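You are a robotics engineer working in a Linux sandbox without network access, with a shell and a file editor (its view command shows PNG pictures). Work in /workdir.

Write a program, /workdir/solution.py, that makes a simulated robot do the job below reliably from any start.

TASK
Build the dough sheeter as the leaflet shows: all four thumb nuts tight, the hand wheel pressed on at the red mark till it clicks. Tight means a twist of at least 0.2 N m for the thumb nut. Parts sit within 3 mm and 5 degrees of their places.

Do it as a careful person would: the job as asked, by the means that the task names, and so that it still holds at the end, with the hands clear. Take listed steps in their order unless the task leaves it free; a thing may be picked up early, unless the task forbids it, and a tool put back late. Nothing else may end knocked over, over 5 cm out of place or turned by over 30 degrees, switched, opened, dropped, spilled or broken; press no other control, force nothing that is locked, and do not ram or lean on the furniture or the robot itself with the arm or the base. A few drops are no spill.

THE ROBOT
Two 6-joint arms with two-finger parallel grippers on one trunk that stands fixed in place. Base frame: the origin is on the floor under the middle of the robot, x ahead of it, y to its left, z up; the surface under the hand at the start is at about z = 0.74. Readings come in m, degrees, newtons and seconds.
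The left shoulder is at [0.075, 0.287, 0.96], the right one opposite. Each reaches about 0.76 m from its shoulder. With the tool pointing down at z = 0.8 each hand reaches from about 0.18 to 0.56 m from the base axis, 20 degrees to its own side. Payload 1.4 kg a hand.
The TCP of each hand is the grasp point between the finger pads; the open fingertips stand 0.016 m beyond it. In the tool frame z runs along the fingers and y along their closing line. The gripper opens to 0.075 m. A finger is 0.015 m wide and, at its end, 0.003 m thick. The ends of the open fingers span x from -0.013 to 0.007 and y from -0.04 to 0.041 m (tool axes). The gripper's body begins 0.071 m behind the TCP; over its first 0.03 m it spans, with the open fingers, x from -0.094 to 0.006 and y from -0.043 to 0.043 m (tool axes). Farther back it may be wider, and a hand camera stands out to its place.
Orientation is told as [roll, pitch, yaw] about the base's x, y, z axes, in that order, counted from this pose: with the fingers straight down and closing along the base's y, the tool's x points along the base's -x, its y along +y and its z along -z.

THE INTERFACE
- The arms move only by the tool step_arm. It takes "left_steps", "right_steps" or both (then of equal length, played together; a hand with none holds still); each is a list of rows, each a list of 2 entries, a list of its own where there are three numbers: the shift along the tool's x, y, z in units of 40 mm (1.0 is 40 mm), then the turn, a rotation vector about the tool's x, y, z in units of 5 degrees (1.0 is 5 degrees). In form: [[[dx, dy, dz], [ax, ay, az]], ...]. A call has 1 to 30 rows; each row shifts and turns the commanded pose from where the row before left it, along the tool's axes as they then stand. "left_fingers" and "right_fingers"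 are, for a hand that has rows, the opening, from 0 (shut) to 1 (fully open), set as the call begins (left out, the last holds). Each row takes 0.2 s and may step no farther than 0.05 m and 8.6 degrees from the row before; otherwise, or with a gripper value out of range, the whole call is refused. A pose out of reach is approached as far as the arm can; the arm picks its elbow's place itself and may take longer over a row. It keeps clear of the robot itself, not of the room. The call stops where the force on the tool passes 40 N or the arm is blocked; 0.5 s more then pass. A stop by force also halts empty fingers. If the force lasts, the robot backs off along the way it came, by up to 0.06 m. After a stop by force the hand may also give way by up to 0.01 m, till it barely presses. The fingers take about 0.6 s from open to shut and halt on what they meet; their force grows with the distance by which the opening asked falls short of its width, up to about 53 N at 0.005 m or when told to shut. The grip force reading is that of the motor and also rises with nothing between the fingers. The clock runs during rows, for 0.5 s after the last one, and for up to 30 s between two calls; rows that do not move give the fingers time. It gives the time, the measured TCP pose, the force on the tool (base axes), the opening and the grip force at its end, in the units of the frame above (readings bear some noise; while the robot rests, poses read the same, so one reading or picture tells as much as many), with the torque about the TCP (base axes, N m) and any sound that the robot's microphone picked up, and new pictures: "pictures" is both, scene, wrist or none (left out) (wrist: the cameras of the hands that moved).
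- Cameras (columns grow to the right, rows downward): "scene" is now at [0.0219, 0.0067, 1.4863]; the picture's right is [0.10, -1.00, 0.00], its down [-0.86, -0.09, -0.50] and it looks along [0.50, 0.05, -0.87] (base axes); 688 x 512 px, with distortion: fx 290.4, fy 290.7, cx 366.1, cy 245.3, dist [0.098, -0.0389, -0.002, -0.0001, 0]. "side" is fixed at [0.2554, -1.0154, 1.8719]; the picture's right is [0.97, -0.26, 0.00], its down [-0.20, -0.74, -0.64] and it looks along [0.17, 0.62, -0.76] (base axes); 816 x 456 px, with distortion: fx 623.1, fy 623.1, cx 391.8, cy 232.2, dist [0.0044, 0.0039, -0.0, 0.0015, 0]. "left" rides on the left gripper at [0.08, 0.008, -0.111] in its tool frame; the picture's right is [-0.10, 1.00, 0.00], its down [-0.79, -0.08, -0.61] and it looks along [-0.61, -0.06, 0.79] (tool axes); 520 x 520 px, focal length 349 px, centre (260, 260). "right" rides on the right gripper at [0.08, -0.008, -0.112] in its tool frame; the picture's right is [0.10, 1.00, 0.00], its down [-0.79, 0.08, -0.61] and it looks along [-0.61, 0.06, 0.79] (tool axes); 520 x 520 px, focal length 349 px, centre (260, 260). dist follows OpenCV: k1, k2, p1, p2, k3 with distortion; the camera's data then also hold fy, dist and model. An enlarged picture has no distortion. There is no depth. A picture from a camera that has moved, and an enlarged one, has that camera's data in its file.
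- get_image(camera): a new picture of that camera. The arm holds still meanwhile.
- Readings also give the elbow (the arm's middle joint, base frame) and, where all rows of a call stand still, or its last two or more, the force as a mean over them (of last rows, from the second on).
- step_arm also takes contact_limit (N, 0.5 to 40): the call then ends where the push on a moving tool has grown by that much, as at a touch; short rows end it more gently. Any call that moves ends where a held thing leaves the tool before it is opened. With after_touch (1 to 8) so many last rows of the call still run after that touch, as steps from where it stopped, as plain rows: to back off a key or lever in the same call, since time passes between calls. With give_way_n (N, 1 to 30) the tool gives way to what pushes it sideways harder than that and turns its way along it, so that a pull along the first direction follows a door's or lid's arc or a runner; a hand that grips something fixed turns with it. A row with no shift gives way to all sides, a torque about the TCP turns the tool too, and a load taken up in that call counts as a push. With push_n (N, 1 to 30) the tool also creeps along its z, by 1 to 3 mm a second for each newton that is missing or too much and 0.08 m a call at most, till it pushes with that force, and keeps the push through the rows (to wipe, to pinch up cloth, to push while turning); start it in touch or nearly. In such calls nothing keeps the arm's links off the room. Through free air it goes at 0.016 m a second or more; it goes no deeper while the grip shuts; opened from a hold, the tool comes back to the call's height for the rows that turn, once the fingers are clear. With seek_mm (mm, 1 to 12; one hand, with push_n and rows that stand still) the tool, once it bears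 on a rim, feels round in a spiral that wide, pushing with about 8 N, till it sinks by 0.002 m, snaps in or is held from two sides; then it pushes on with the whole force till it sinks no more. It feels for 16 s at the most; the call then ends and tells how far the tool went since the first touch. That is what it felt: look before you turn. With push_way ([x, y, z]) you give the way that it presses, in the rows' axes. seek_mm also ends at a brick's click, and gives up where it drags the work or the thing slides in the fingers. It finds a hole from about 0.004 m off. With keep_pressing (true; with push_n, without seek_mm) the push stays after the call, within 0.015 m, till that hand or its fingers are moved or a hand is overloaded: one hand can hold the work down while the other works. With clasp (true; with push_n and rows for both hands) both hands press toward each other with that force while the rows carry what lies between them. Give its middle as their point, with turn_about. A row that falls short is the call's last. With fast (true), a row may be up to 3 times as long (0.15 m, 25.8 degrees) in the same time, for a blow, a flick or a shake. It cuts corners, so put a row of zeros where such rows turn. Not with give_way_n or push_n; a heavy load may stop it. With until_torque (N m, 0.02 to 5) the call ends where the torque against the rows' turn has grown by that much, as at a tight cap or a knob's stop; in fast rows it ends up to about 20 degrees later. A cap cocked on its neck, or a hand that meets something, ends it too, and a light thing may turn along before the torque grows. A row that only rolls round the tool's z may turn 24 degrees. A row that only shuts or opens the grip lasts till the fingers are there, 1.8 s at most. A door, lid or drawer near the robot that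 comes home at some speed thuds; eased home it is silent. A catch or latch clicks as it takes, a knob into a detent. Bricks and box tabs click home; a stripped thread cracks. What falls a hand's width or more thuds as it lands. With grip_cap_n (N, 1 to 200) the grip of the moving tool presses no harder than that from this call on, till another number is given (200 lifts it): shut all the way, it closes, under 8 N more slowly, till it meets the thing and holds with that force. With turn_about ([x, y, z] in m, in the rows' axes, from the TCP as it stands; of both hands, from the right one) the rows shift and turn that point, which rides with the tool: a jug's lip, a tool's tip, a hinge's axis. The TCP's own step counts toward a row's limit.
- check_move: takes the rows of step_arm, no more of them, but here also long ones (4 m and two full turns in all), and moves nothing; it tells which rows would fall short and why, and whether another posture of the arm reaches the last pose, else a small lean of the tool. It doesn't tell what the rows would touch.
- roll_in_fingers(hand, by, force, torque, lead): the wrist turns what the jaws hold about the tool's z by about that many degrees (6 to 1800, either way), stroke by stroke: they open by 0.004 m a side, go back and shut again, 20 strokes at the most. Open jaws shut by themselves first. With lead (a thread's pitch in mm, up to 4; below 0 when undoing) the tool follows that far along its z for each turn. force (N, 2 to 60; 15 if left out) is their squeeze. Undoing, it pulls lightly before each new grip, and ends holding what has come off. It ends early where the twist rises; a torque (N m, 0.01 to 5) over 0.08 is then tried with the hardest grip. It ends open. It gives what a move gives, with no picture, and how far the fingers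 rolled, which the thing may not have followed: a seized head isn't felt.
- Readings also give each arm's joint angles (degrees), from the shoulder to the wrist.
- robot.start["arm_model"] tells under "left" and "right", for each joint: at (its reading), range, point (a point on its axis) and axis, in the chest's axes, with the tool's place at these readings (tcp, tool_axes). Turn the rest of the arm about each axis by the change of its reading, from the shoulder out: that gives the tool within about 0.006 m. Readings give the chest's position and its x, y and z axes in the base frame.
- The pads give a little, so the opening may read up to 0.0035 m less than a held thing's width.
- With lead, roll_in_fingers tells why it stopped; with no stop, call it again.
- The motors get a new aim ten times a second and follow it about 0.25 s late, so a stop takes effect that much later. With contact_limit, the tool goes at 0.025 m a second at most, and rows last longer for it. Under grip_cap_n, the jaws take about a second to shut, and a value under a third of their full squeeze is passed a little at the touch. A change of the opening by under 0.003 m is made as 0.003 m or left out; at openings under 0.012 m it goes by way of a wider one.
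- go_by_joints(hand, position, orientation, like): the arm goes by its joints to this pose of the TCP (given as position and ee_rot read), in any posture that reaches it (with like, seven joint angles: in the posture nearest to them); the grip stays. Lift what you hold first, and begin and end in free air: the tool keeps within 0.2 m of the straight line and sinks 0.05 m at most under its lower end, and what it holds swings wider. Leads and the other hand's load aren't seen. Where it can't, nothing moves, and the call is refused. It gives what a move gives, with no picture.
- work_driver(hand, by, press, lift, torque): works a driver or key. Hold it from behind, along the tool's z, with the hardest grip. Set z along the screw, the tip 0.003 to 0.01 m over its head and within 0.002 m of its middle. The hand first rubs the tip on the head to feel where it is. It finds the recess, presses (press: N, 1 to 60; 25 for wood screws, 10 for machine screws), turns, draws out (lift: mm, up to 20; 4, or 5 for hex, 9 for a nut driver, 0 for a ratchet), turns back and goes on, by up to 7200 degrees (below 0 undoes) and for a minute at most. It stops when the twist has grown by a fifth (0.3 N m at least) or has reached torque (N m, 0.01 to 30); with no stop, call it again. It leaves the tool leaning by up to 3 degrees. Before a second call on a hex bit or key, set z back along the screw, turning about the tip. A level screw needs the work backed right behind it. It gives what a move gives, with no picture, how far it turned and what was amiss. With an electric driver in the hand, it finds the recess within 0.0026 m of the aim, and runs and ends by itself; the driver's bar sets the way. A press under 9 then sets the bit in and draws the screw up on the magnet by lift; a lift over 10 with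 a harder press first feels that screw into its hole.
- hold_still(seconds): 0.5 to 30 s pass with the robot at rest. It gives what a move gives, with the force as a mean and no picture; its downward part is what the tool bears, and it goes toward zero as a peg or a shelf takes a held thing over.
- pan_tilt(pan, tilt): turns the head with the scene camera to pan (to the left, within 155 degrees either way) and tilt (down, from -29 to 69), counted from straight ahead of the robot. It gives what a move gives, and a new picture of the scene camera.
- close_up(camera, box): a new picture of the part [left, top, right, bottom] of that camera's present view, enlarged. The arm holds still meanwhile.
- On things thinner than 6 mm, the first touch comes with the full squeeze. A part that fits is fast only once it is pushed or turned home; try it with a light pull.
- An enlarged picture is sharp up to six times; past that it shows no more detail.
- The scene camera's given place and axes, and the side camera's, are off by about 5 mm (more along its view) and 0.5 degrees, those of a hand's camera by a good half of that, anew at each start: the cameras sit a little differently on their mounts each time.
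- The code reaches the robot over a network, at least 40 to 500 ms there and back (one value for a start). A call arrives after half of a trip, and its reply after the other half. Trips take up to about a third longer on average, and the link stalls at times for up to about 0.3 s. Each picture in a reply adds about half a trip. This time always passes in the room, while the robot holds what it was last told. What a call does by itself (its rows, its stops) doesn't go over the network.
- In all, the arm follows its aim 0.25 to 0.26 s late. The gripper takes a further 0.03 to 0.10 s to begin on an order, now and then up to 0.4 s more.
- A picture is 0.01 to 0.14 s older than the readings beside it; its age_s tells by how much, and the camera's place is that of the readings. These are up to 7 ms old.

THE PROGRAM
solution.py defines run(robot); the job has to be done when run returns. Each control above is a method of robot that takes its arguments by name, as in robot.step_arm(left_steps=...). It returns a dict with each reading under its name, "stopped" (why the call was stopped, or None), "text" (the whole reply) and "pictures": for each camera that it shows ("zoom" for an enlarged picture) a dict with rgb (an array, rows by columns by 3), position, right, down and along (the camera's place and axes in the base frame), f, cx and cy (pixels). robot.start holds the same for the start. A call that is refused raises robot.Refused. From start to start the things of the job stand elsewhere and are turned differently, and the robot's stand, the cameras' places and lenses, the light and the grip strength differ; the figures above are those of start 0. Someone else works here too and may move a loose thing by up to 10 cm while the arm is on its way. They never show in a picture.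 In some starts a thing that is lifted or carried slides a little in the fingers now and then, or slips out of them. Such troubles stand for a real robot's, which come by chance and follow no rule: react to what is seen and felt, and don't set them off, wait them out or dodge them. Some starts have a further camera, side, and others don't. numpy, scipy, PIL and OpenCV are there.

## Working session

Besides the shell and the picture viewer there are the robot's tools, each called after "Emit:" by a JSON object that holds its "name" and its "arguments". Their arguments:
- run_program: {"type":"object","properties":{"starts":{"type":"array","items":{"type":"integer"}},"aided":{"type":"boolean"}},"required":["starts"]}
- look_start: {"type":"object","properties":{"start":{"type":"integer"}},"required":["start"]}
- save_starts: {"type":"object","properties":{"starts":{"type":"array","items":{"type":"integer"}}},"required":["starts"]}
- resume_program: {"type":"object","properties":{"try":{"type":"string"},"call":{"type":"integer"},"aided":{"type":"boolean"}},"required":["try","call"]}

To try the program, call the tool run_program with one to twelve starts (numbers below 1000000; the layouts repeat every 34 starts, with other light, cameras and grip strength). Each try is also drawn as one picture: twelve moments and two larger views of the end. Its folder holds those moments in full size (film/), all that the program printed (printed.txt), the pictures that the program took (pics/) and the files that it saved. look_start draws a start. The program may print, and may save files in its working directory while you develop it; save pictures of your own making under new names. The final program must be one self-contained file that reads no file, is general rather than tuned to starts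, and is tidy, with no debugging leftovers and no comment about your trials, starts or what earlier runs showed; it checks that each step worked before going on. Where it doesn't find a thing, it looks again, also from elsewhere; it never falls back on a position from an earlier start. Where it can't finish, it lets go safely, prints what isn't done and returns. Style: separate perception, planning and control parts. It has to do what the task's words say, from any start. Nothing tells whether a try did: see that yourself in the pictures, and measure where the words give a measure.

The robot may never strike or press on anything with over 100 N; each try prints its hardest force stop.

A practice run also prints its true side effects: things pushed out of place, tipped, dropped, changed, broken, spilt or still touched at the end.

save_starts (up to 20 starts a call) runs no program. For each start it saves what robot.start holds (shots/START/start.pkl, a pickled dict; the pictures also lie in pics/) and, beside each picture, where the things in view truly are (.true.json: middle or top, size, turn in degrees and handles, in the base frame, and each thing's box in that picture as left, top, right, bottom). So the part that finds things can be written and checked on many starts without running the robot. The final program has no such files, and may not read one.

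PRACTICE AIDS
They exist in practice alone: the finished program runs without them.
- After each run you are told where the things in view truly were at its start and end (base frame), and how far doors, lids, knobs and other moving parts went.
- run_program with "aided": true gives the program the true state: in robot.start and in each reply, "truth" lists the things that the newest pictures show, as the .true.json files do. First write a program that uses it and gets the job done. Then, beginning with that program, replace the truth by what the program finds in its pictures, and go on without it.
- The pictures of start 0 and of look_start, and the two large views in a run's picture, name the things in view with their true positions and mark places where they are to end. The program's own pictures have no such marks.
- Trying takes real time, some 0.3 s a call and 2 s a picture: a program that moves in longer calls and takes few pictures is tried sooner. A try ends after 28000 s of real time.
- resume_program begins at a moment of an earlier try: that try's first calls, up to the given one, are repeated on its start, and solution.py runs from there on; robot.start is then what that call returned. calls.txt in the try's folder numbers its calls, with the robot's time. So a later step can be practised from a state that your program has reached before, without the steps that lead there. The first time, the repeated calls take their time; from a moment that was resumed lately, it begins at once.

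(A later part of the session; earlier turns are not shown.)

```bash
cd /workdir; cat > /tmp/nuts.py <<'E'
import glob,cv2,numpy as np,os,re,sys
rows=[]
for d in sys.argv[1:]:
    fs=sorted(glob.glob(f'runs/{d}/pics/*.png'),key=lambda f:int(os.path.basename(f).split('_')[0]))
    nums=[int(os.path.basename(f).split('_')[0]) for f in fs]
    idx=[i for i in range(1,len(nums)) if nums[i]-nums[i-1]>=20][-4:]
    t=[]
    for i in idx:
        im=cv2.imread(fs[i])[40:280,140:380].copy()
        cv2.putText(im,f'{d[9:]}:{nums[i]}',(5,20),0,0.6,(255,255,255),2)
        t.append(im)
    while len(t)<4: t.append(np.zeros((240,240,3),np.uint8))
    rows.append(np.hstack(t))
if len(rows)%2: rows.append(rows[0]*0)
cv2.imwrite('/tmp/a.png',np.vstack([np.hstack(rows[i:i+2]) for i in range(0,len(rows),2)]))
E
python3 /tmp/nuts.py 044_start2{0,1,2,3,4,5,6,7,8,9}
```

```text
(no output)
```

View /tmp/a.png

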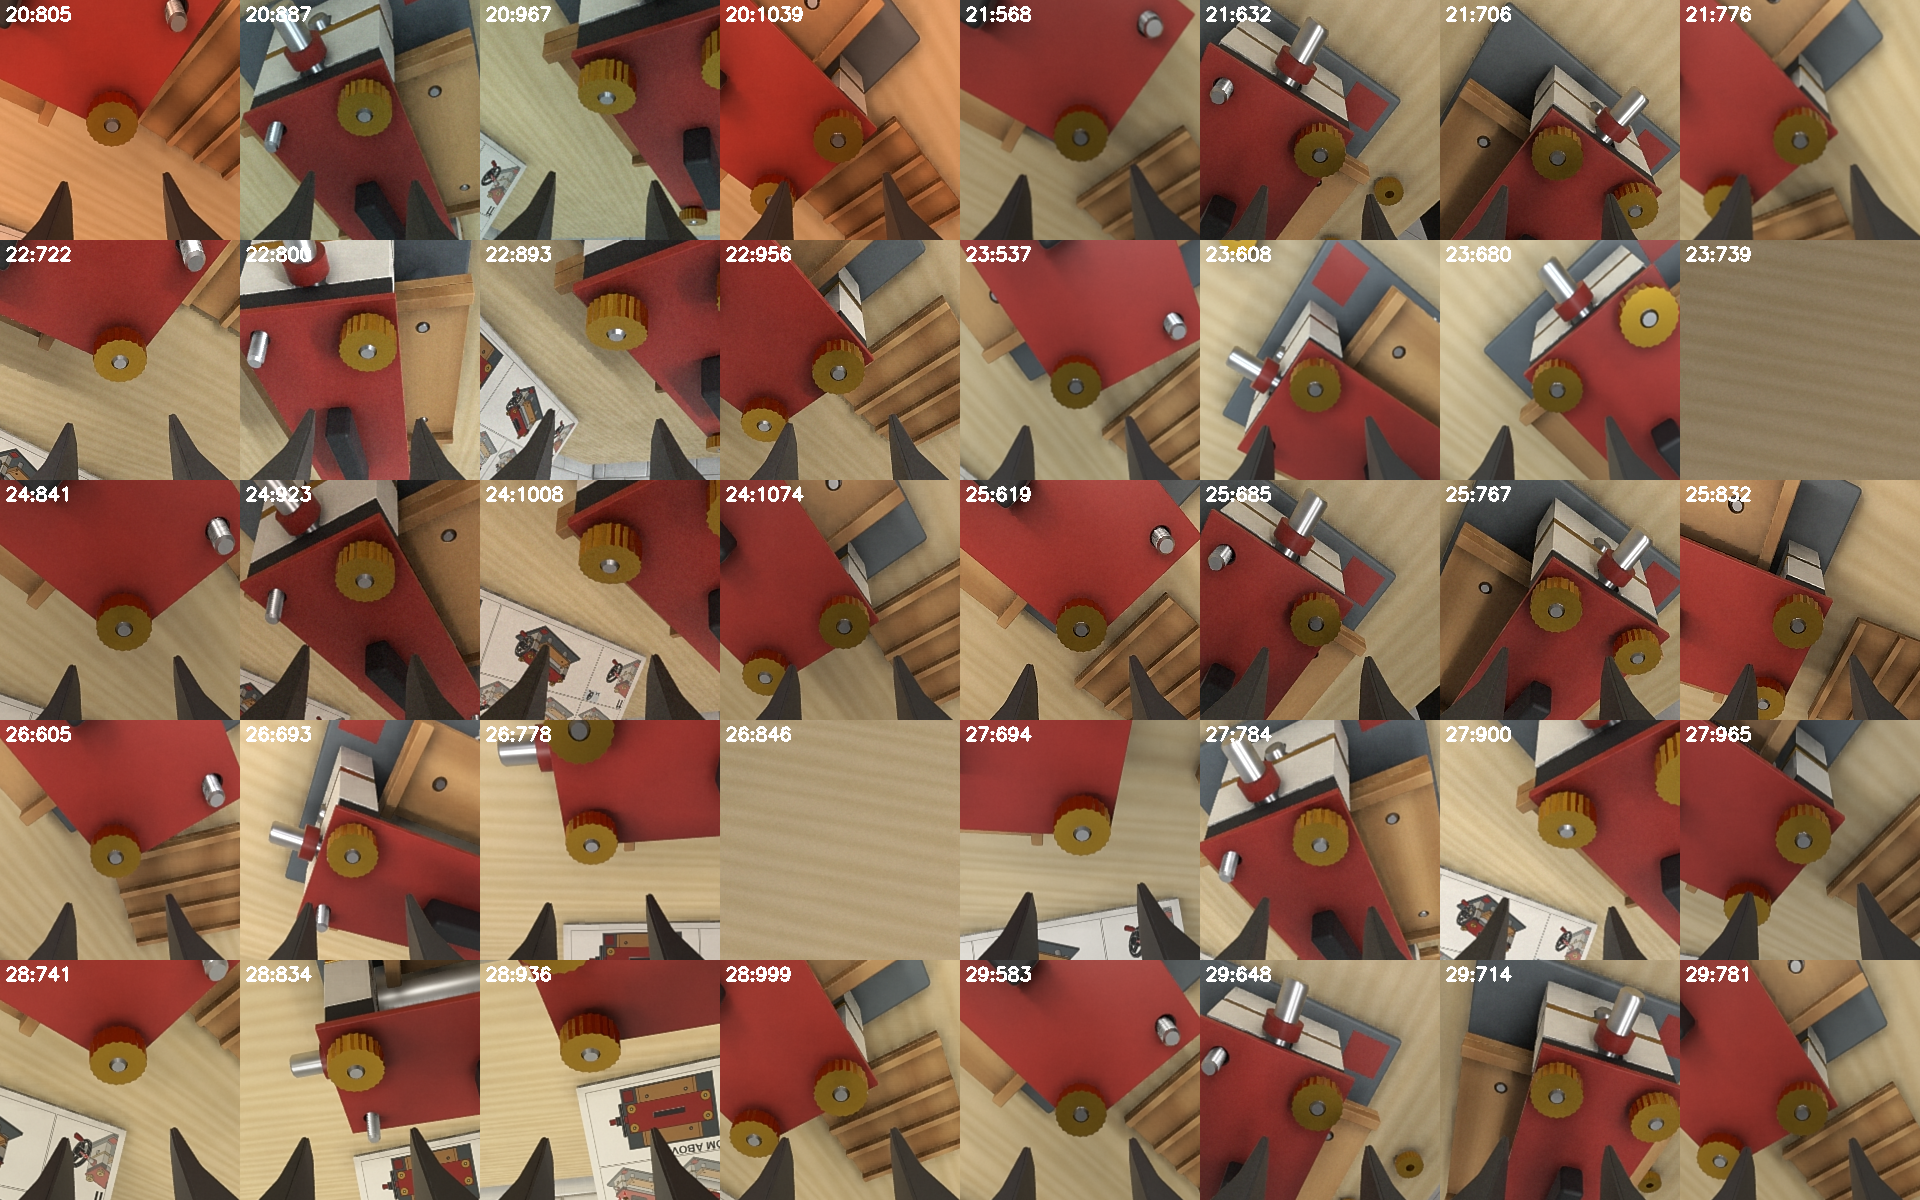

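```bash
cd /workdir; cat > /tmp/seq.py <<'E'
import glob,cv2,numpy as np,os,sys
tiles=[]
for spec in sys.argv[1:]:
    d,a,b=spec.split(':')
    fs=sorted(glob.glob(f'runs/{d}/pics/*.png'),key=lambda f:int(os.path.basename(f).split('_')[0]))
    for f in fs:
        n=int(os.path.basename(f).split('_')[0])
        if int(a)<=n<=int(b):
            t=cv2.resize(cv2.imread(f),(320,320))
            cv2.putText(t,f'{d[9:]}:{os.path.basename(f)[:-4]}',(5,20),0,0.6,(255,255,255),2)
            tiles.append(t)
while len(tiles)%6: tiles.append(tiles[0]*0)
cv2.imwrite('/tmp/a.png',np.vstack([np.hstack(tiles[i:i+6]) for i in range(0,len(tiles),6)]))
E
python3 /tmp/seq.py 044_start23:709:785 044_start26:815:893
```

```text
(no output)
```

View /tmp/a.png

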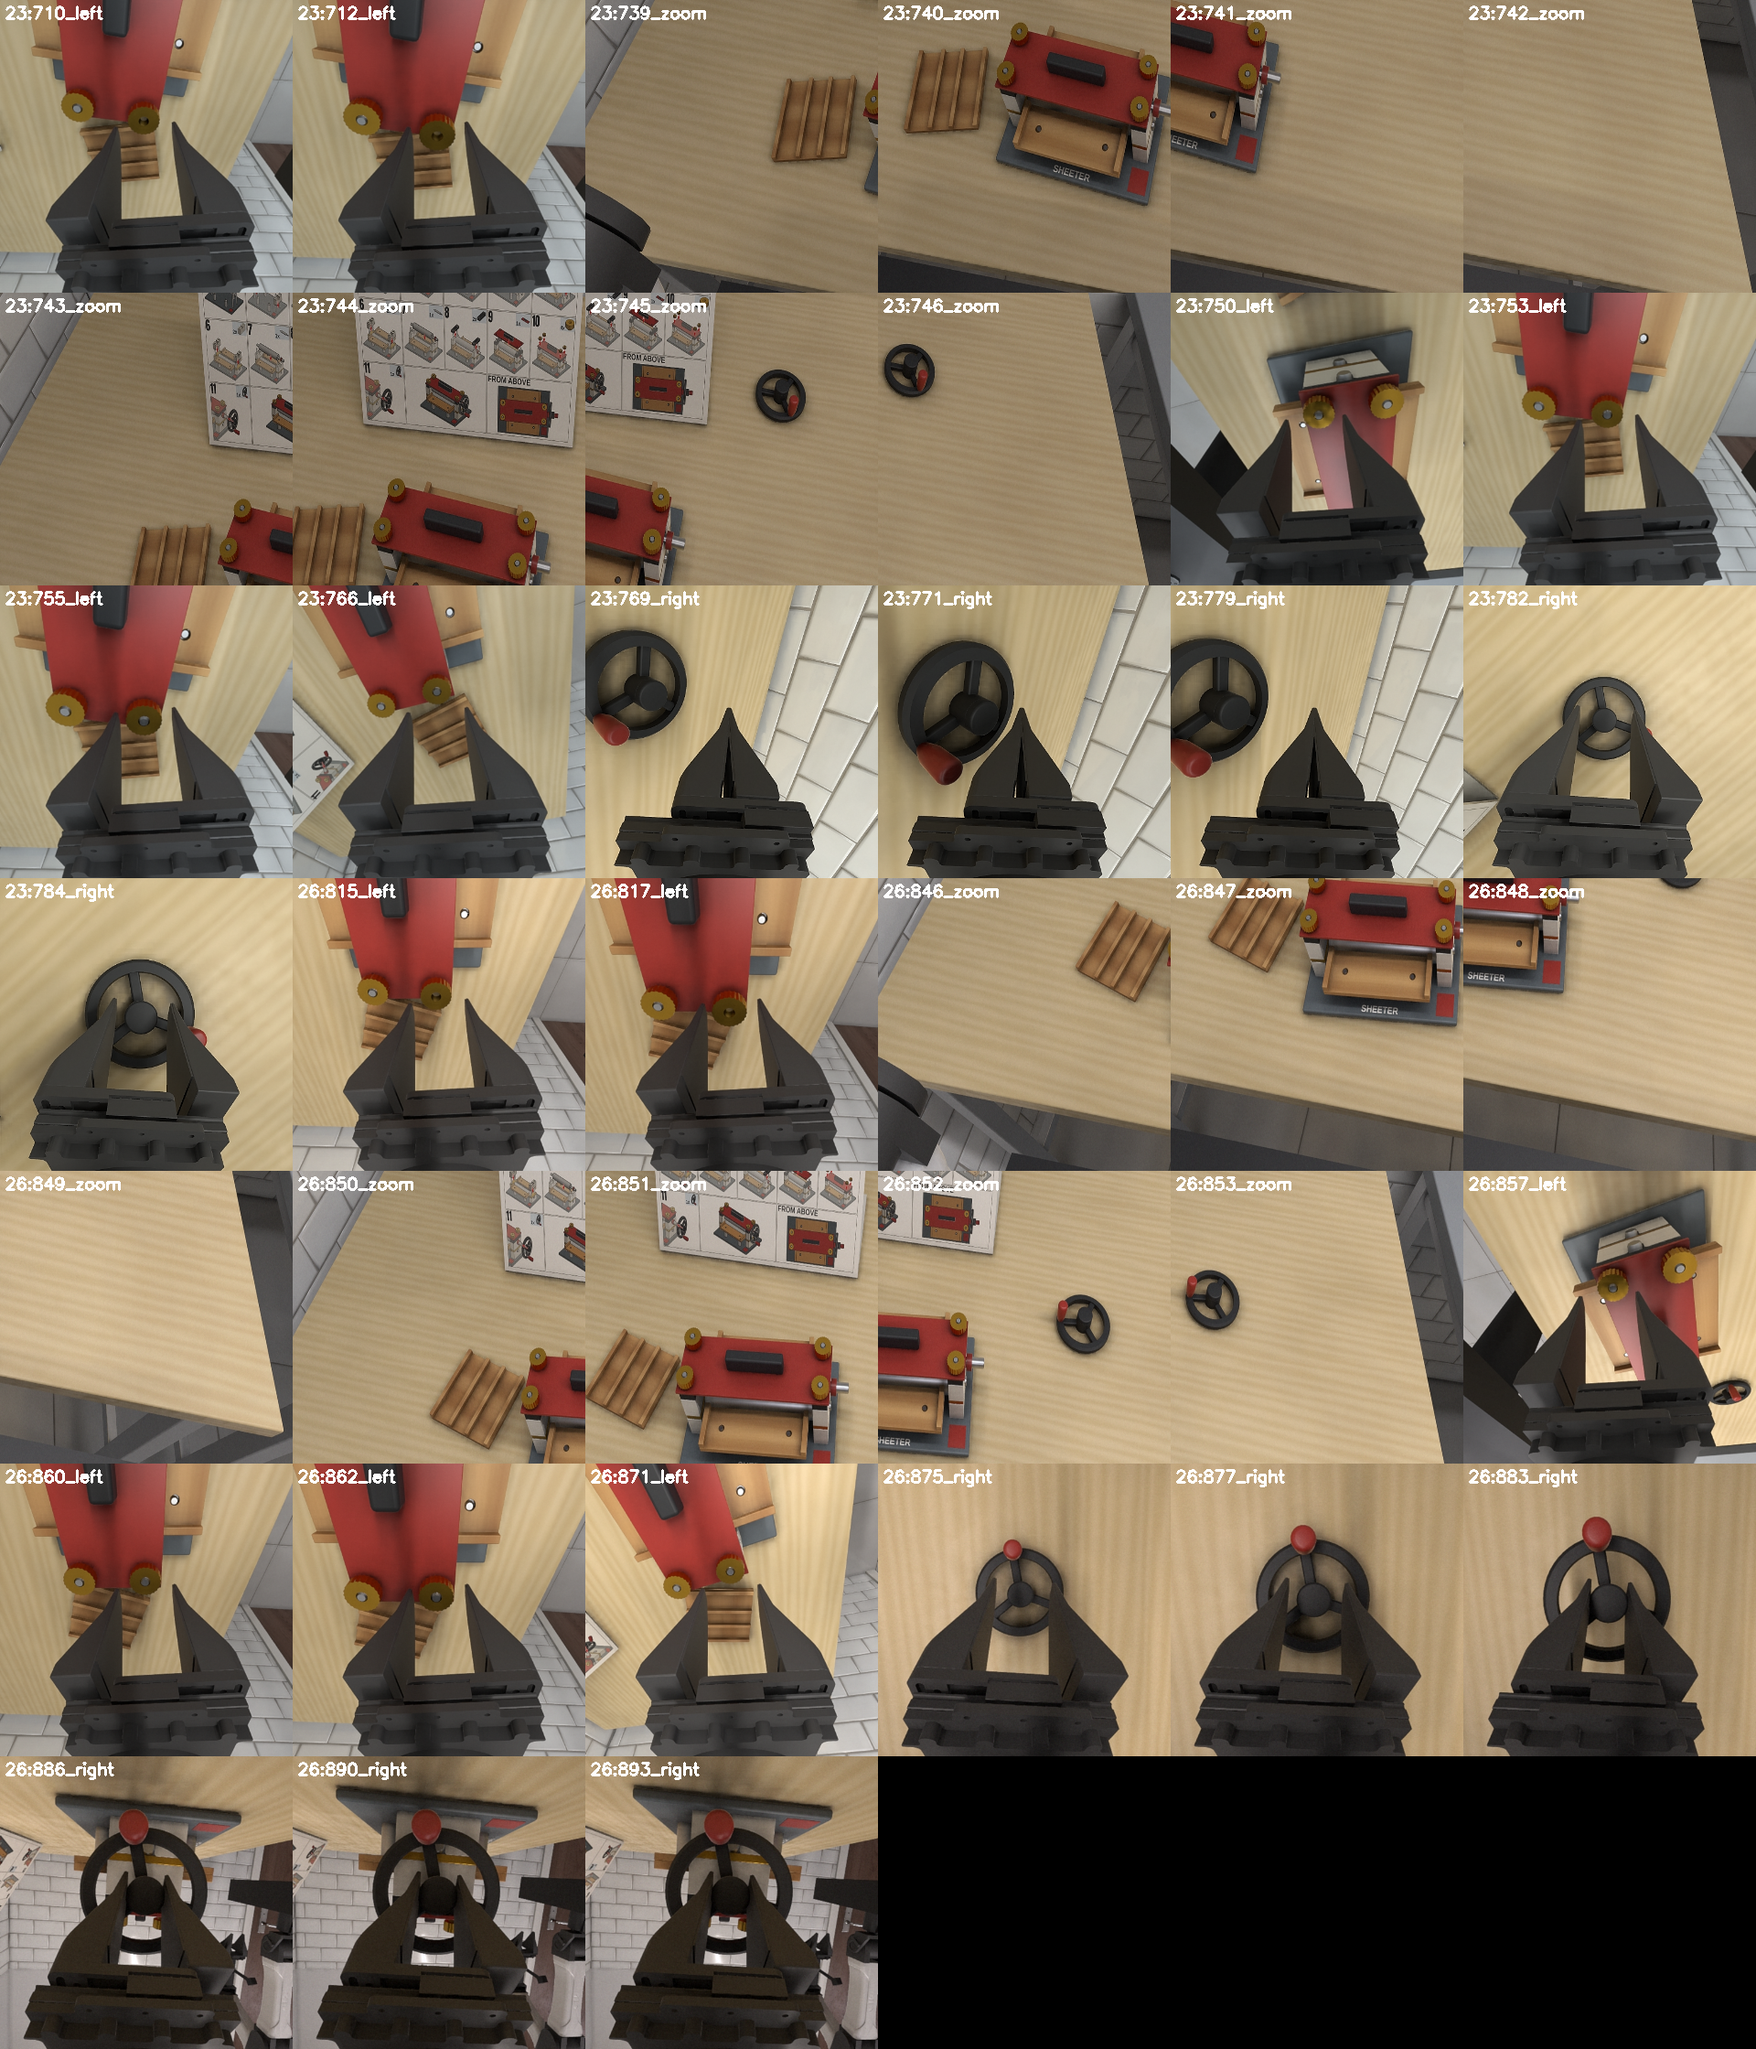

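Emit:
{"name": "run_program", "arguments": {"starts": [30,31,32,33,1021,2043,3066,4089,5112,6135,7157,8179]}}

```text
start 30: the program ran to its end; ended at 1622 s after 973 calls; force stops 0; side effects: none; picture: runs/045_start30/film.png
truly, at the start (base frame, m): sheeter base middle [0.498, 0.176, 0.804], turned -93.0 degrees; bearing block middle [0.502, -0.306, 0.758], turned 61.0 degrees; bearing block middle [0.432, -0.212, 0.758], turned 51.0 degrees; bearing block middle [0.588, -0.066, 0.758], turned -91.0 degrees; bearing block middle [0.354, -0.28, 0.758], turned 13.0 degrees; gap spacer middle [0.619, -0.211, 0.744], turned 79.0 degrees; clamp bar middle [0.347, 0.069, 0.748], turned 55.0 degrees; dough board middle [0.669, 0.294, 0.749], turned -91.0 degrees; gap spacer middle [0.404, -0.064, 0.744], turned -172.0 degrees; clamp bar middle [0.488, -0.023, 0.748], turned 31.0 degrees; dough board middle [0.665, 0.1, 0.749], turned -91.0 degrees; plain roller middle [0.552, 0.507, 0.766], turned -93.0 degrees; drive roller middle [0.563, 0.429, 0.766], turned -93.0 degrees; roller guard middle [0.456, 0.733, 0.754], turned 62.0 degrees; thumb nut middle [0.446, 0.358, 0.747], turned 153.0 degrees; thumb nut middle [0.349, 0.27, 0.747], turned -127.0 degrees
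truly, at the end (base frame, m): sheeter base middle [0.498, 0.176, 0.804], turned -93.0 degrees; bearing block middle [0.504, 0.282, 0.814], turned 87.0 degrees; bearing block middle [0.504, 0.282, 0.77], turned 87.0 degrees; bearing block middle [0.493, 0.071, 0.814], turned -93.0 degrees; bearing block middle [0.493, 0.071, 0.77], turned 87.0 degrees; gap spacer middle [0.493, 0.071, 0.792], turned 87.0 degrees; clamp bar middle [0.503, 0.282, 0.84], turned 87.0 degrees; dough board middle [0.554, 0.174, 0.801], turned 87.0 degrees; gap spacer middle [0.504, 0.281, 0.792], turned -92.0 degrees; clamp bar middle [0.492, 0.072, 0.84], turned 87.0 degrees; dough board middle [0.442, 0.178, 0.801], turned 87.0 degrees; plain roller middle [0.499, 0.177, 0.78], turned 177.0 degrees; drive roller middle [0.498, 0.163, 0.824], turned 177.0 degrees; roller guard middle [0.499, 0.176, 0.862], turned -93.0 degrees; thumb nut middle [0.521, 0.07, 0.859], turned -79.0 degrees; thumb nut middle [0.465, 0.073, 0.859], turned -7.0 degrees
lower bearing block at the red mark: the part is not where it was
upper bearing block away from the red mark: the part slipped out of the fingers
The sheeter is built.

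start 31: the program ran to its end; ended at 1671 s after 947 calls; force stops 0; side effects: none; picture: runs/045_start31/film.png
truly, at the start (base frame, m): sheeter base middle [0.441, 0.144, 0.804], turned -88.0 degrees; bearing block middle [0.341, -0.203, 0.758], turned -73.0 degrees; bearing block middle [0.339, -0.051, 0.758], turned 74.0 degrees; bearing block middle [0.575, -0.334, 0.758], turned 128.0 degrees; bearing block middle [0.337, -0.324, 0.758], turned 7.0 degrees; gap spacer middle [0.335, -0.133, 0.744], turned -120.0 degrees; clamp bar middle [0.525, -0.06, 0.748], turned 136.0 degrees; dough board middle [0.635, 0.188, 0.749], turned -85.0 degrees; gap spacer middle [0.451, -0.188, 0.744], turned -57.0 degrees; clamp bar middle [0.458, -0.314, 0.748], turned -27.0 degrees; dough board middle [0.635, -0.003, 0.749], turned -95.0 degrees; plain roller middle [0.499, 0.431, 0.766], turned -80.0 degrees; drive roller middle [0.527, 0.357, 0.766], turned -80.0 degrees; roller guard middle [0.581, 0.598, 0.754], turned -18.0 degrees; thumb nut middle [0.289, 0.308, 0.747], turned 46.0 degrees; thumb nut middle [0.31, 0.245, 0.747], turned -179.0 degrees
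truly, at the end (base frame, m): sheeter base middle [0.441, 0.144, 0.804], turned -88.0 degrees; bearing block middle [0.437, 0.249, 0.814], turned -88.0 degrees; bearing block middle [0.438, 0.249, 0.77], turned -88.0 degrees; bearing block middle [0.445, 0.039, 0.814], turned 92.0 degrees; bearing block middle [0.445, 0.039, 0.77], turned 92.0 degrees; gap spacer middle [0.437, 0.249, 0.792], turned -88.0 degrees; clamp bar middle [0.437, 0.249, 0.84], turned 92.0 degrees; dough board middle [0.496, 0.146, 0.801], turned -88.0 degrees; gap spacer middle [0.444, 0.039, 0.792], turned -88.0 degrees; clamp bar middle [0.445, 0.039, 0.84], turned -88.0 degrees; dough board middle [0.384, 0.143, 0.801], turned -88.0 degrees; plain roller middle [0.442, 0.144, 0.78], turned 2.0 degrees; drive roller middle [0.442, 0.131, 0.824], turned -178.0 degrees; roller guard middle [0.44, 0.145, 0.862], turned -88.0 degrees; thumb nut middle [0.416, 0.038, 0.859], turned -100.0 degrees; thumb nut middle [0.409, 0.248, 0.859], turned 57.0 degrees
lower bearing block away from the red mark: the part slipped out of the fingers
far dough board: the part is not where it was
near dough board: the part slipped out of the fingers
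The sheeter is built.

start 32: the program ran to its end; ended at 1545 s after 860 calls; force stops 0; side effects: none; picture: runs/045_start32/film.png
truly, at the start (base frame, m): sheeter base middle [0.506, 0.175, 0.804], turned -86.0 degrees; bearing block middle [0.341, 0.146, 0.758], turned 97.0 degrees; bearing block middle [0.721, -0.185, 0.758], turned -73.0 degrees; bearing block middle [0.382, -0.182, 0.758], turned -92.0 degrees; bearing block middle [0.413, -0.273, 0.758], turned 130.0 degrees; gap spacer middle [0.61, -0.131, 0.744], turned 17.0 degrees; clamp bar middle [0.487, -0.007, 0.748], turned -104.0 degrees; dough board middle [0.65, 0.235, 0.749], turned -90.0 degrees; gap spacer middle [0.412, -0.089, 0.744], turned -178.0 degrees; clamp bar middle [0.537, -0.325, 0.748], turned -43.0 degrees; dough board middle [0.65, 0.025, 0.749], turned -90.0 degrees; plain roller middle [0.454, 0.448, 0.766], turned -90.0 degrees; drive roller middle [0.468, 0.371, 0.766], turned -90.0 degrees; roller guard middle [0.552, 0.596, 0.754], turned -9.0 degrees; thumb nut middle [0.367, 0.273, 0.747], turned -157.0 degrees; thumb nut middle [0.371, 0.204, 0.747], turned 64.0 degrees
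truly, at the end (base frame, m): sheeter base middle [0.506, 0.175, 0.804], turned -86.0 degrees; bearing block middle [0.5, 0.28, 0.77], turned 94.0 degrees; bearing block middle [0.513, 0.07, 0.814], turned -86.0 degrees; bearing block middle [0.5, 0.281, 0.814], turned -86.0 degrees; bearing block middle [0.513, 0.07, 0.77], turned 94.0 degrees; gap spacer middle [0.513, 0.071, 0.792], turned -86.0 degrees; clamp bar middle [0.499, 0.28, 0.84], turned -87.0 degrees; dough board middle [0.561, 0.179, 0.801], turned -87.0 degrees; gap spacer middle [0.5, 0.28, 0.792], turned -86.0 degrees; clamp bar middle [0.513, 0.071, 0.84], turned -87.0 degrees; dough board middle [0.45, 0.172, 0.801], turned -86.0 degrees; plain roller middle [0.506, 0.176, 0.78], turned -176.0 degrees; drive roller middle [0.507, 0.163, 0.824], turned -176.0 degrees; roller guard middle [0.506, 0.175, 0.862], turned -86.0 degrees; thumb nut middle [0.54, 0.072, 0.859], turned 166.0 degrees; thumb nut middle [0.471, 0.278, 0.859], turned -105.0 degrees
The sheeter is built.

start 33: the program ran to its end; ended at 1860 s after 967 calls; force stops 0; side effects: none; picture: runs/045_start33/film.png
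truly, at the start (base frame, m): sheeter base middle [0.45, 0.12, 0.804], turned -90.0 degrees; bearing block middle [0.427, -0.23, 0.758], turned -180.0 degrees; bearing block middle [0.326, -0.129, 0.758], turned -65.0 degrees; bearing block middle [0.338, -0.06, 0.758], turned 82.0 degrees; bearing block middle [0.316, -0.315, 0.758], turned -83.0 degrees; gap spacer middle [0.336, -0.385, 0.744], turned -56.0 degrees; clamp bar middle [0.428, -0.088, 0.748], turned -173.0 degrees; dough board middle [0.594, 0.119, 0.749], turned -92.0 degrees; gap spacer middle [0.314, -0.226, 0.744], turned 116.0 degrees; clamp bar middle [0.482, -0.367, 0.748], turned -121.0 degrees; dough board middle [0.583, -0.069, 0.749], turned -171.0 degrees; plain roller middle [0.414, 0.422, 0.766], turned -86.0 degrees; drive roller middle [0.434, 0.345, 0.766], turned -86.0 degrees; roller guard middle [0.501, 0.591, 0.754], turned -42.0 degrees; thumb nut middle [0.305, 0.235, 0.747], turned -175.0 degrees; thumb nut middle [0.303, 0.18, 0.747], turned 42.0 degrees
truly, at the end (base frame, m): sheeter base middle [0.45, 0.12, 0.804], turned -90.0 degrees; bearing block middle [0.45, 0.226, 0.814], turned -90.0 degrees; bearing block middle [0.45, 0.015, 0.77], turned -90.0 degrees; bearing block middle [0.45, 0.226, 0.77], turned 90.0 degrees; bearing block middle [0.45, 0.015, 0.814], turned -90.0 degrees; gap spacer middle [0.45, 0.015, 0.792], turned -90.0 degrees; clamp bar middle [0.45, 0.225, 0.84], turned -90.0 degrees; dough board middle [0.394, 0.121, 0.801], turned -90.0 degrees; gap spacer middle [0.45, 0.225, 0.792], turned 90.0 degrees; clamp bar middle [0.45, 0.015, 0.84], turned -90.0 degrees; dough board middle [0.506, 0.12, 0.801], turned -90.0 degrees; plain roller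 middle [0.451, 0.121, 0.78], turned -180.0 degrees; drive roller middle [0.45, 0.107, 0.824], turned -180.0 degrees; roller guard middle [0.451, 0.119, 0.862], turned -90.0 degrees; thumb nut middle [0.478, 0.015, 0.859], turned 31.0 degrees; thumb nut middle [0.422, 0.225, 0.859], turned 141.0 degrees
near dough board: the part is not where it was
near dough board: the part is not where it was
near dough board: the part is not where it was
near dough board: the part is not where it was
near dough board: the part is not where it was
near dough board: the part is not where it was
near dough board: the part is not where it was
thumb nut 3: stopped in row 7 (left hand): the held thing left the tool; the commanded pose is now the measured one
The sheeter is built.

start 1021: the program ran to its end; ended at 1431 s after 866 calls; force stops 0; side effects: none; picture: runs/045_start1021/film.png
truly, at the start (base frame, m): sheeter base middle [0.45, 0.12, 0.804], turned -90.0 degrees; bearing block middle [0.31, -0.035, 0.758], turned -28.0 degrees; bearing block middle [0.428, -0.349, 0.758], turned 9.0 degrees; bearing block middle [0.348, -0.217, 0.758], turned 101.0 degrees; bearing block middle [0.484, -0.049, 0.758], turned -85.0 degrees; gap spacer middle [0.479, -0.109, 0.744], turned -71.0 degrees; clamp bar middle [0.463, -0.195, 0.748], turned -64.0 degrees; dough board middle [0.604, 0.2, 0.749], turned -98.0 degrees; gap spacer middle [0.526, -0.323, 0.744], turned -53.0 degrees; clamp bar middle [0.354, -0.342, 0.748], turned 61.0 degrees; dough board middle [0.602, -0.063, 0.749], turned -86.0 degrees; plain roller middle [0.475, 0.441, 0.766], turned -88.0 degrees; drive roller middle [0.492, 0.364, 0.766], turned -88.0 degrees; roller guard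 middle [0.498, 0.59, 0.754], turned 156.0 degrees; thumb nut middle [0.328, 0.288, 0.747], turned -71.0 degrees; thumb nut middle [0.32, 0.095, 0.747], turned 163.0 degrees
truly, at the end (base frame, m): sheeter base middle [0.45, 0.12, 0.804], turned -90.0 degrees; bearing block middle [0.45, 0.226, 0.77], turned 90.0 degrees; bearing block middle [0.449, 0.015, 0.814], turned 90.0 degrees; bearing block middle [0.449, 0.015, 0.77], turned 90.0 degrees; bearing block middle [0.45, 0.226, 0.814], turned -90.0 degrees; gap spacer middle [0.45, 0.225, 0.792], turned -90.0 degrees; clamp bar middle [0.45, 0.225, 0.84], turned -90.0 degrees; dough board middle [0.506, 0.119, 0.801], turned -90.0 degrees; gap spacer middle [0.45, 0.015, 0.792], turned -90.0 degrees; clamp bar middle [0.45, 0.015, 0.84], turned 90.0 degrees; dough board middle [0.394, 0.119, 0.801], turned -90.0 degrees; plain roller middle [0.45, 0.119, 0.78], turned 0.0 degrees; drive roller middle [0.45, 0.108, 0.824], turned 180.0 degrees; roller guard middle [0.449, 0.12, 0.862], turned 90.0 degrees; thumb nut middle [0.422, 0.015, 0.859], turned -115.0 degrees; thumb nut middle [0.422, 0.225, 0.859], turned -19.0 degrees
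lower bearing block away from the red mark: the part is not where it was
The sheeter is built.

start 2043: the program ran to its end; ended at 1609 s after 941 calls; force stops 0; side effects: none; picture: runs/045_start2043/film.png
truly, at the start (base frame, m): sheeter base middle [0.481, 0.069, 0.804], turned -89.0 degrees; bearing block middle [0.553, -0.14, 0.758], turned 166.0 degrees; bearing block middle [0.576, -0.414, 0.758], turned 157.0 degrees; bearing block middle [0.519, -0.253, 0.758], turned -31.0 degrees; bearing block middle [0.354, -0.344, 0.758], turned -61.0 degrees; gap spacer middle [0.388, -0.214, 0.744], turned -26.0 degrees; clamp bar middle [0.388, -0.449, 0.748], turned 143.0 degrees; dough board middle [0.659, 0.125, 0.749], turned -91.0 degrees; gap spacer middle [0.38, -0.11, 0.744], turned 91.0 degrees; clamp bar middle [0.459, -0.339, 0.748], turned -87.0 degrees; dough board middle [0.631, -0.078, 0.749], turned -86.0 degrees; plain roller middle [0.553, 0.38, 0.766], turned -91.0 degrees; drive roller middle [0.566, 0.302, 0.766], turned -91.0 degrees; roller guard middle [0.571, 0.513, 0.754], turned -22.0 degrees; thumb nut middle [0.387, 0.24, 0.747], turned 34.0 degrees; thumb nut middle [0.351, 0.115, 0.747], turned -175.0 degrees
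truly, at the end (base frame, m): sheeter base middle [0.481, 0.069, 0.804], turned -89.0 degrees; bearing block middle [0.48, 0.175, 0.77], turned -89.0 degrees; bearing block middle [0.481, -0.036, 0.814], turned 91.0 degrees; bearing block middle [0.482, -0.036, 0.77], turned -89.0 degrees; bearing block middle [0.479, 0.175, 0.814], turned -89.0 degrees; gap spacer middle [0.482, -0.036, 0.792], turned -89.0 degrees; clamp bar middle [0.481, -0.036, 0.84], turned 91.0 degrees; dough board middle [0.536, 0.071, 0.801], turned 91.0 degrees; gap spacer middle [0.48, 0.175, 0.792], turned 91.0 degrees; clamp bar middle [0.479, 0.174, 0.84], turned -90.0 degrees; dough board middle [0.425, 0.069, 0.801], turned -89.0 degrees; plain roller middle [0.481, 0.069, 0.78], turned -179.0 degrees; drive roller middle [0.48, 0.056, 0.824], turned -179.0 degrees; roller guard middle [0.479, 0.07, 0.862], turned -89.0 degrees; thumb nut middle [0.507, 0.175, 0.859], turned 44.0 degrees; thumb nut middle [0.451, 0.174, 0.859], turned -16.0 degrees
The sheeter is built.

start 3066: the program ran to its end; ended at 1477 s after 821 calls; force stops 0; side effects: none; picture: runs/045_start3066/film.png
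truly, at the start (base frame, m): sheeter base middle [0.404, 0.183, 0.804], turned -87.0 degrees; bearing block middle [0.294, -0.02, 0.758], turned 103.0 degrees; bearing block middle [0.248, -0.131, 0.758], turned -169.0 degrees; bearing block middle [0.284, -0.364, 0.758], turned 172.0 degrees; bearing block middle [0.296, -0.271, 0.758], turned -69.0 degrees; gap spacer middle [0.328, -0.139, 0.744], turned -96.0 degrees; clamp bar middle [0.43, -0.022, 0.748], turned -146.0 degrees; dough board middle [0.562, 0.238, 0.749], turned -92.0 degrees; gap spacer middle [0.299, -0.205, 0.744], turned 90.0 degrees; clamp bar middle [0.61, -0.198, 0.748], turned -7.0 degrees; dough board middle [0.547, 0.02, 0.749], turned -90.0 degrees; plain roller middle [0.401, 0.45, 0.766], turned -91.0 degrees; drive roller middle [0.414, 0.372, 0.766], turned -91.0 degrees; roller guard middle [0.523, 0.641, 0.754], turned 75.0 degrees; thumb nut middle [0.252, 0.311, 0.747], turned -142.0 degrees; thumb nut middle [0.249, 0.202, 0.747], turned 91.0 degrees
truly, at the end (base frame, m): sheeter base middle [0.404, 0.183, 0.804], turned -87.0 degrees; bearing block middle [0.4, 0.288, 0.77], turned 93.0 degrees; bearing block middle [0.4, 0.288, 0.814], turned -87.0 degrees; bearing block middle [0.409, 0.077, 0.77], turned -87.0 degrees; bearing block middle [0.409, 0.077, 0.814], turned -87.0 degrees; gap spacer middle [0.399, 0.287, 0.792], turned -87.0 degrees; clamp bar middle [0.399, 0.288, 0.84], turned -87.0 degrees; dough board middle [0.46, 0.186, 0.801], turned -87.0 degrees; gap spacer middle [0.408, 0.078, 0.792], turned 93.0 degrees; clamp bar middle [0.409, 0.078, 0.84], turned -87.0 degrees; dough board middle [0.348, 0.181, 0.801], turned -87.0 degrees; plain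 roller middle [0.405, 0.183, 0.78], turned -177.0 degrees; drive roller middle [0.404, 0.17, 0.824], turned -178.0 degrees; roller guard middle [0.405, 0.184, 0.862], turned -87.0 degrees; thumb nut middle [0.427, 0.289, 0.859], turned 116.0 degrees; thumb nut middle [0.371, 0.286, 0.859], turned -153.0 degrees
clamp bar at the red mark: the hand does not get to the part
thumb nut 3: the part is not where it was
thumb nut 3: the part slipped out of the fingers
The sheeter is built.

start 4089: the program ran to its end; ended at 1518 s after 874 calls; force stops 0; side effects: none; picture: runs/045_start4089/film.png
truly, at the start (base frame, m): sheeter base middle [0.461, 0.083, 0.804], turned -88.0 degrees; bearing block middle [0.328, -0.21, 0.758], turned -101.0 degrees; bearing block middle [0.482, -0.165, 0.758], turned -69.0 degrees; bearing block middle [0.301, -0.439, 0.758], turned -105.0 degrees; bearing block middle [0.454, -0.263, 0.758], turned 155.0 degrees; gap spacer middle [0.467, -0.4, 0.744], turned 126.0 degrees; clamp bar middle [0.354, -0.3, 0.748], turned 100.0 degrees; dough board middle [0.617, 0.131, 0.749], turned -79.0 degrees; gap spacer middle [0.268, -0.1, 0.744], turned -173.0 degrees; clamp bar middle [0.607, -0.237, 0.748], turned -171.0 degrees; dough board middle [0.609, -0.064, 0.749], turned -92.0 degrees; plain roller middle [0.418, 0.361, 0.766], turned -76.0 degrees; drive roller middle [0.451, 0.289, 0.766], turned -76.0 degrees; roller guard middle [0.469, 0.538, 0.754], turned -145.0 degrees; thumb nut middle [0.334, 0.171, 0.747], turned -90.0 degrees; thumb nut middle [0.302, 0.0, 0.747], turned -176.0 degrees
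truly, at the end (base frame, m): sheeter base middle [0.461, 0.083, 0.804], turned -88.0 degrees; bearing block middle [0.458, 0.189, 0.77], turned 92.0 degrees; bearing block middle [0.458, 0.189, 0.814], turned -88.0 degrees; bearing block middle [0.465, -0.022, 0.814], turned -88.0 degrees; bearing block middle [0.465, -0.022, 0.77], turned 92.0 degrees; gap spacer middle [0.464, -0.022, 0.792], turned 92.0 degrees; clamp bar middle [0.457, 0.188, 0.84], turned 92.0 degrees; dough board middle [0.405, 0.081, 0.801], turned -88.0 degrees; gap spacer middle [0.457, 0.188, 0.792], turned -88.0 degrees; clamp bar middle [0.465, -0.022, 0.84], turned -88.0 degrees; dough board middle [0.517, 0.084, 0.801], turned -88.0 degrees; plain roller middle [0.462, 0.083, 0.78], turned -178.0 degrees; drive roller middle [0.462, 0.07, 0.824], turned -178.0 degrees; roller guard middle [0.462, 0.082, 0.862], turned 92.0 degrees; thumb nut middle [0.492, -0.021, 0.859], turned -111.0 degrees; thumb nut middle [0.485, 0.189, 0.859], turned -26.0 degrees
The sheeter is built.

start 5112: the program ran to its end; ended at 1428 s after 907 calls; force stops 0; side effects: none; picture: runs/045_start5112/film.png
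truly, at the start (base frame, m): sheeter base middle [0.44, 0.113, 0.804], turned -81.0 degrees; bearing block middle [0.282, 0.014, 0.758], turned -3.0 degrees; bearing block middle [0.302, -0.1, 0.758], turned -4.0 degrees; bearing block middle [0.287, -0.303, 0.758], turned 13.0 degrees; bearing block middle [0.387, -0.234, 0.758], turned -88.0 degrees; gap spacer middle [0.403, -0.101, 0.744], turned -83.0 degrees; clamp bar middle [0.37, -0.314, 0.748], turned -54.0 degrees; dough board middle [0.593, 0.223, 0.749], turned -90.0 degrees; gap spacer middle [0.381, -0.168, 0.744], turned -113.0 degrees; clamp bar middle [0.5, -0.295, 0.748], turned 83.0 degrees; dough board middle [0.6, 0.025, 0.749], turned -90.0 degrees; plain roller middle [0.468, 0.447, 0.766], turned -88.0 degrees; drive roller middle [0.486, 0.37, 0.766], turned -88.0 degrees; roller guard middle [0.567, 0.597, 0.754], turned 9.0 degrees; thumb nut middle [0.278, 0.351, 0.747], turned 107.0 degrees; thumb nut middle [0.287, 0.264, 0.747], turned 62.0 degrees
truly, at the end (base frame, m): sheeter base middle [0.439, 0.113, 0.804], turned -81.0 degrees; bearing block middle [0.424, 0.217, 0.77], turned 99.0 degrees; bearing block middle [0.456, 0.008, 0.77], turned -81.0 degrees; bearing block middle [0.456, 0.009, 0.814], turned 99.0 degrees; bearing block middle [0.424, 0.217, 0.814], turned 99.0 degrees; gap spacer middle [0.424, 0.217, 0.792], turned -81.0 degrees; clamp bar middle [0.424, 0.217, 0.84], turned 99.0 degrees; dough board middle [0.494, 0.122, 0.801], turned 99.0 degrees; gap spacer middle [0.455, 0.009, 0.792], turned -81.0 degrees; clamp bar middle [0.455, 0.009, 0.84], turned 99.0 degrees; dough board middle [0.384, 0.105, 0.801], turned 99.0 degrees; plain roller middle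 [0.441, 0.112, 0.78], turned -171.0 degrees; drive roller middle [0.442, 0.101, 0.824], turned -171.0 degrees; roller guard middle [0.439, 0.113, 0.862], turned -82.0 degrees; thumb nut middle [0.427, 0.005, 0.859], turned -79.0 degrees; thumb nut middle [0.483, 0.013, 0.859], turned -40.0 degrees
far dough board: the part slipped out of the fingers
The sheeter is built.

start 6135: the program ran to its end; ended at 1472 s after 888 calls; force stops 0; side effects: none; picture: runs/045_start6135/film.png
truly, at the start (base frame, m): sheeter base middle [0.45, 0.07, 0.804], turned -90.0 degrees; bearing block middle [0.392, -0.168, 0.758], turned -1.0 degrees; bearing block middle [0.333, -0.432, 0.758], turned 44.0 degrees; bearing block middle [0.32, -0.24, 0.758], turned 27.0 degrees; bearing block middle [0.344, -0.353, 0.758], turned -81.0 degrees; gap spacer middle [0.489, -0.253, 0.744], turned 54.0 degrees; clamp bar middle [0.511, -0.108, 0.748], turned 82.0 degrees; dough board middle [0.602, 0.123, 0.749], turned -81.0 degrees; gap spacer middle [0.431, -0.421, 0.744], turned -51.0 degrees; clamp bar middle [0.537, -0.409, 0.748], turned 162.0 degrees; dough board middle [0.61, -0.086, 0.749], turned -90.0 degrees; plain roller middle [0.459, 0.339, 0.766], turned -91.0 degrees; drive roller middle [0.471, 0.261, 0.766], turned -91.0 degrees; roller guard middle [0.451, 0.503, 0.754], turned -37.0 degrees; thumb nut middle [0.311, 0.191, 0.747], turned 173.0 degrees; thumb nut middle [0.317, 0.072, 0.747], turned -126.0 degrees
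truly, at the end (base frame, m): sheeter base middle [0.45, 0.07, 0.804], turned -90.0 degrees; bearing block middle [0.45, -0.035, 0.77], turned 90.0 degrees; bearing block middle [0.45, -0.035, 0.814], turned 90.0 degrees; bearing block middle [0.45, 0.176, 0.77], turned 90.0 degrees; bearing block middle [0.45, 0.176, 0.814], turned 90.0 degrees; gap spacer middle [0.45, 0.175, 0.792], turned 90.0 degrees; clamp bar middle [0.45, 0.175, 0.84], turned 90.0 degrees; dough board middle [0.506, 0.071, 0.801], turned -90.0 degrees; gap spacer middle [0.45, -0.035, 0.792], turned -90.0 degrees; clamp bar middle [0.45, -0.034, 0.84], turned 90.0 degrees; dough board middle [0.394, 0.07, 0.801], turned 90.0 degrees; plain roller middle [0.45, 0.07, 0.78], turned -180.0 degrees; drive roller middle [0.45, 0.057, 0.824], turned -180.0 degrees; roller guard middle [0.449, 0.071, 0.862], turned -90.0 degrees; thumb nut middle [0.478, 0.175, 0.859], turned -171.0 degrees; thumb nut middle [0.422, 0.175, 0.859], turned 68.0 degrees
lower bearing block at the red mark: the part is not where it was
The sheeter is built.

start 7157: the program ran to its end; ended at 1840 s after 1017 calls; force stops 0; side effects: none; picture: runs/045_start7157/film.png
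truly, at the start (base frame, m): sheeter base middle [0.507, 0.118, 0.804], turned -88.0 degrees; bearing block middle [0.756, -0.194, 0.758], turned 168.0 degrees; bearing block middle [0.425, -0.206, 0.758], turned -22.0 degrees; bearing block middle [0.362, -0.31, 0.758], turned 134.0 degrees; bearing block middle [0.515, -0.427, 0.758], turned 118.0 degrees; gap spacer middle [0.493, -0.168, 0.744], turned -163.0 degrees; clamp bar middle [0.325, -0.021, 0.748], turned 175.0 degrees; dough board middle [0.666, 0.189, 0.749], turned -95.0 degrees; gap spacer middle [0.392, -0.091, 0.744], turned 31.0 degrees; clamp bar middle [0.598, -0.29, 0.748], turned -108.0 degrees; dough board middle [0.658, -0.02, 0.749], turned -91.0 degrees; plain roller middle [0.482, 0.394, 0.766], turned -91.0 degrees; drive roller middle [0.495, 0.316, 0.766], turned -91.0 degrees; roller guard middle [0.489, 0.562, 0.754], turned -21.0 degrees; thumb nut middle [0.352, 0.25, 0.747], turned 125.0 degrees; thumb nut middle [0.375, 0.153, 0.747], turned 9.0 degrees
truly, at the end (base frame, m): sheeter base middle [0.507, 0.118, 0.804], turned -88.0 degrees; bearing block middle [0.511, 0.013, 0.814], turned -88.0 degrees; bearing block middle [0.503, 0.223, 0.77], turned -88.0 degrees; bearing block middle [0.511, 0.013, 0.77], turned 92.0 degrees; bearing block middle [0.503, 0.224, 0.814], turned 92.0 degrees; gap spacer middle [0.511, 0.013, 0.792], turned 92.0 degrees; clamp bar middle [0.503, 0.223, 0.84], turned -88.0 degrees; dough board middle [0.563, 0.119, 0.801], turned -88.0 degrees; gap spacer middle [0.503, 0.223, 0.792], turned 92.0 degrees; clamp bar middle [0.511, 0.013, 0.84], turned -88.0 degrees; dough board middle [0.451, 0.116, 0.801], turned -88.0 degrees; plain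 roller middle [0.507, 0.118, 0.78], turned -178.0 degrees; drive roller middle [0.507, 0.105, 0.824], turned -178.0 degrees; roller guard middle [0.507, 0.119, 0.862], turned -88.0 degrees; thumb nut middle [0.482, 0.012, 0.859], turned -67.0 degrees; thumb nut middle [0.475, 0.222, 0.859], turned -154.0 degrees
lower bearing block at the red mark: the part slipped out of the fingers
upper bearing block away from the red mark: the part slipped out of the fingers
thumb nut 2: the part slipped out of the fingers
thumb nut 4: the part slipped out of the fingers
thumb nut 4: stopped in row 1 (left hand): the held thing left the tool; the commanded pose is now the measured one
The sheeter is built.

start 8179: the program ran to its end; ended at 1307 s after 822 calls; force stops 0; side effects: none; picture: runs/045_start8179/film.png
truly, at the start (base frame, m): sheeter base middle [0.397, 0.161, 0.804], turned -95.0 degrees; bearing block middle [0.278, -0.092, 0.758], turned -96.0 degrees; bearing block middle [0.376, -0.199, 0.758], turned 127.0 degrees; bearing block middle [0.443, -0.368, 0.758], turned -110.0 degrees; bearing block middle [0.279, -0.172, 0.758], turned -122.0 degrees; gap spacer middle [0.394, -0.026, 0.744], turned 60.0 degrees; clamp bar middle [0.294, -0.305, 0.748], turned -97.0 degrees; dough board middle [0.55, 0.235, 0.749], turned -90.0 degrees; gap spacer middle [0.479, -0.201, 0.744], turned 34.0 degrees; clamp bar middle [0.426, -0.102, 0.748], turned 87.0 degrees; dough board middle [0.55, 0.025, 0.749], turned -90.0 degrees; plain roller middle [0.426, 0.44, 0.766], turned -92.0 degrees; drive roller middle [0.438, 0.362, 0.766], turned -92.0 degrees; roller guard middle [0.478, 0.601, 0.754], turned -150.0 degrees; thumb nut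 middle [0.243, 0.26, 0.747], turned -69.0 degrees; thumb nut middle [0.239, 0.161, 0.747], turned -148.0 degrees
truly, at the end (base frame, m): sheeter base middle [0.397, 0.161, 0.804], turned -95.0 degrees; bearing block middle [0.407, 0.266, 0.77], turned -95.0 degrees; bearing block middle [0.387, 0.056, 0.814], turned 85.0 degrees; bearing block middle [0.387, 0.056, 0.77], turned -95.0 degrees; bearing block middle [0.407, 0.266, 0.814], turned -95.0 degrees; gap spacer middle [0.406, 0.266, 0.792], turned 85.0 degrees; clamp bar middle [0.387, 0.057, 0.84], turned -95.0 degrees; dough board middle [0.453, 0.156, 0.801], turned -95.0 degrees; gap spacer middle [0.387, 0.057, 0.792], turned 84.0 degrees; clamp bar middle [0.407, 0.266, 0.84], turned 85.0 degrees; dough board middle [0.341, 0.167, 0.801], turned -95.0 degrees; plain roller middle [0.398, 0.161, 0.78], turned -5.0 degrees; drive roller middle [0.396, 0.149, 0.824], turned 175.0 degrees; roller guard middle [0.397, 0.162, 0.862], turned 84.0 degrees; thumb nut middle [0.434, 0.263, 0.859], turned -74.0 degrees; thumb nut middle [0.379, 0.268, 0.859], turned 97.0 degrees
The sheeter is built.
```

```bash
cd /workdir; cat > /tmp/ends.py <<'E'
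import glob,cv2,numpy as np,sys
tiles=[]
for d in sys.argv[1:]:
    f=sorted(glob.glob(f'runs/{d}/film/*.png'))[-1]
    im=cv2.imread(f)
    hsv=cv2.cvtColor(im,cv2.COLOR_BGR2HSV)
    m=((hsv[...,0]<8)|(hsv[...,0]>172))&(hsv[...,1]>130)&(hsv[...,2]>50)
    n,l,st,c=cv2.connectedComponentsWithStats(cv2.morphologyEx(m.astype(np.uint8),cv2.MORPH_CLOSE,np.ones((5,5),np.uint8)))
    k=1+np.argmax(st[1:,4]);x,y=c[k].astype(int)
    t=cv2.resize(im[max(y-35,0):y+55,x-65:x+70],(450,300),interpolation=cv2.INTER_CUBIC)
    cv2.putText(t,d[9:],(5,25),0,0.9,(255,255,255),2)
    tiles.append(t)
while len(tiles)%4: tiles.append(tiles[0]*0)
cv2.imwrite('/tmp/b.png',np.vstack([np.hstack(tiles[i:i+4]) for i in range(0,len(tiles),4)]))
E
R="045_start30 045_start31 045_start32 045_start33 045_start1021 045_start2043 045_start3066 045_start4089 045_start5112 045_start6135 045_start7157 045_start8179"
python3 /tmp/ends.py $R; python3 /tmp/nuts.py $R
```

```text
(no output)
```

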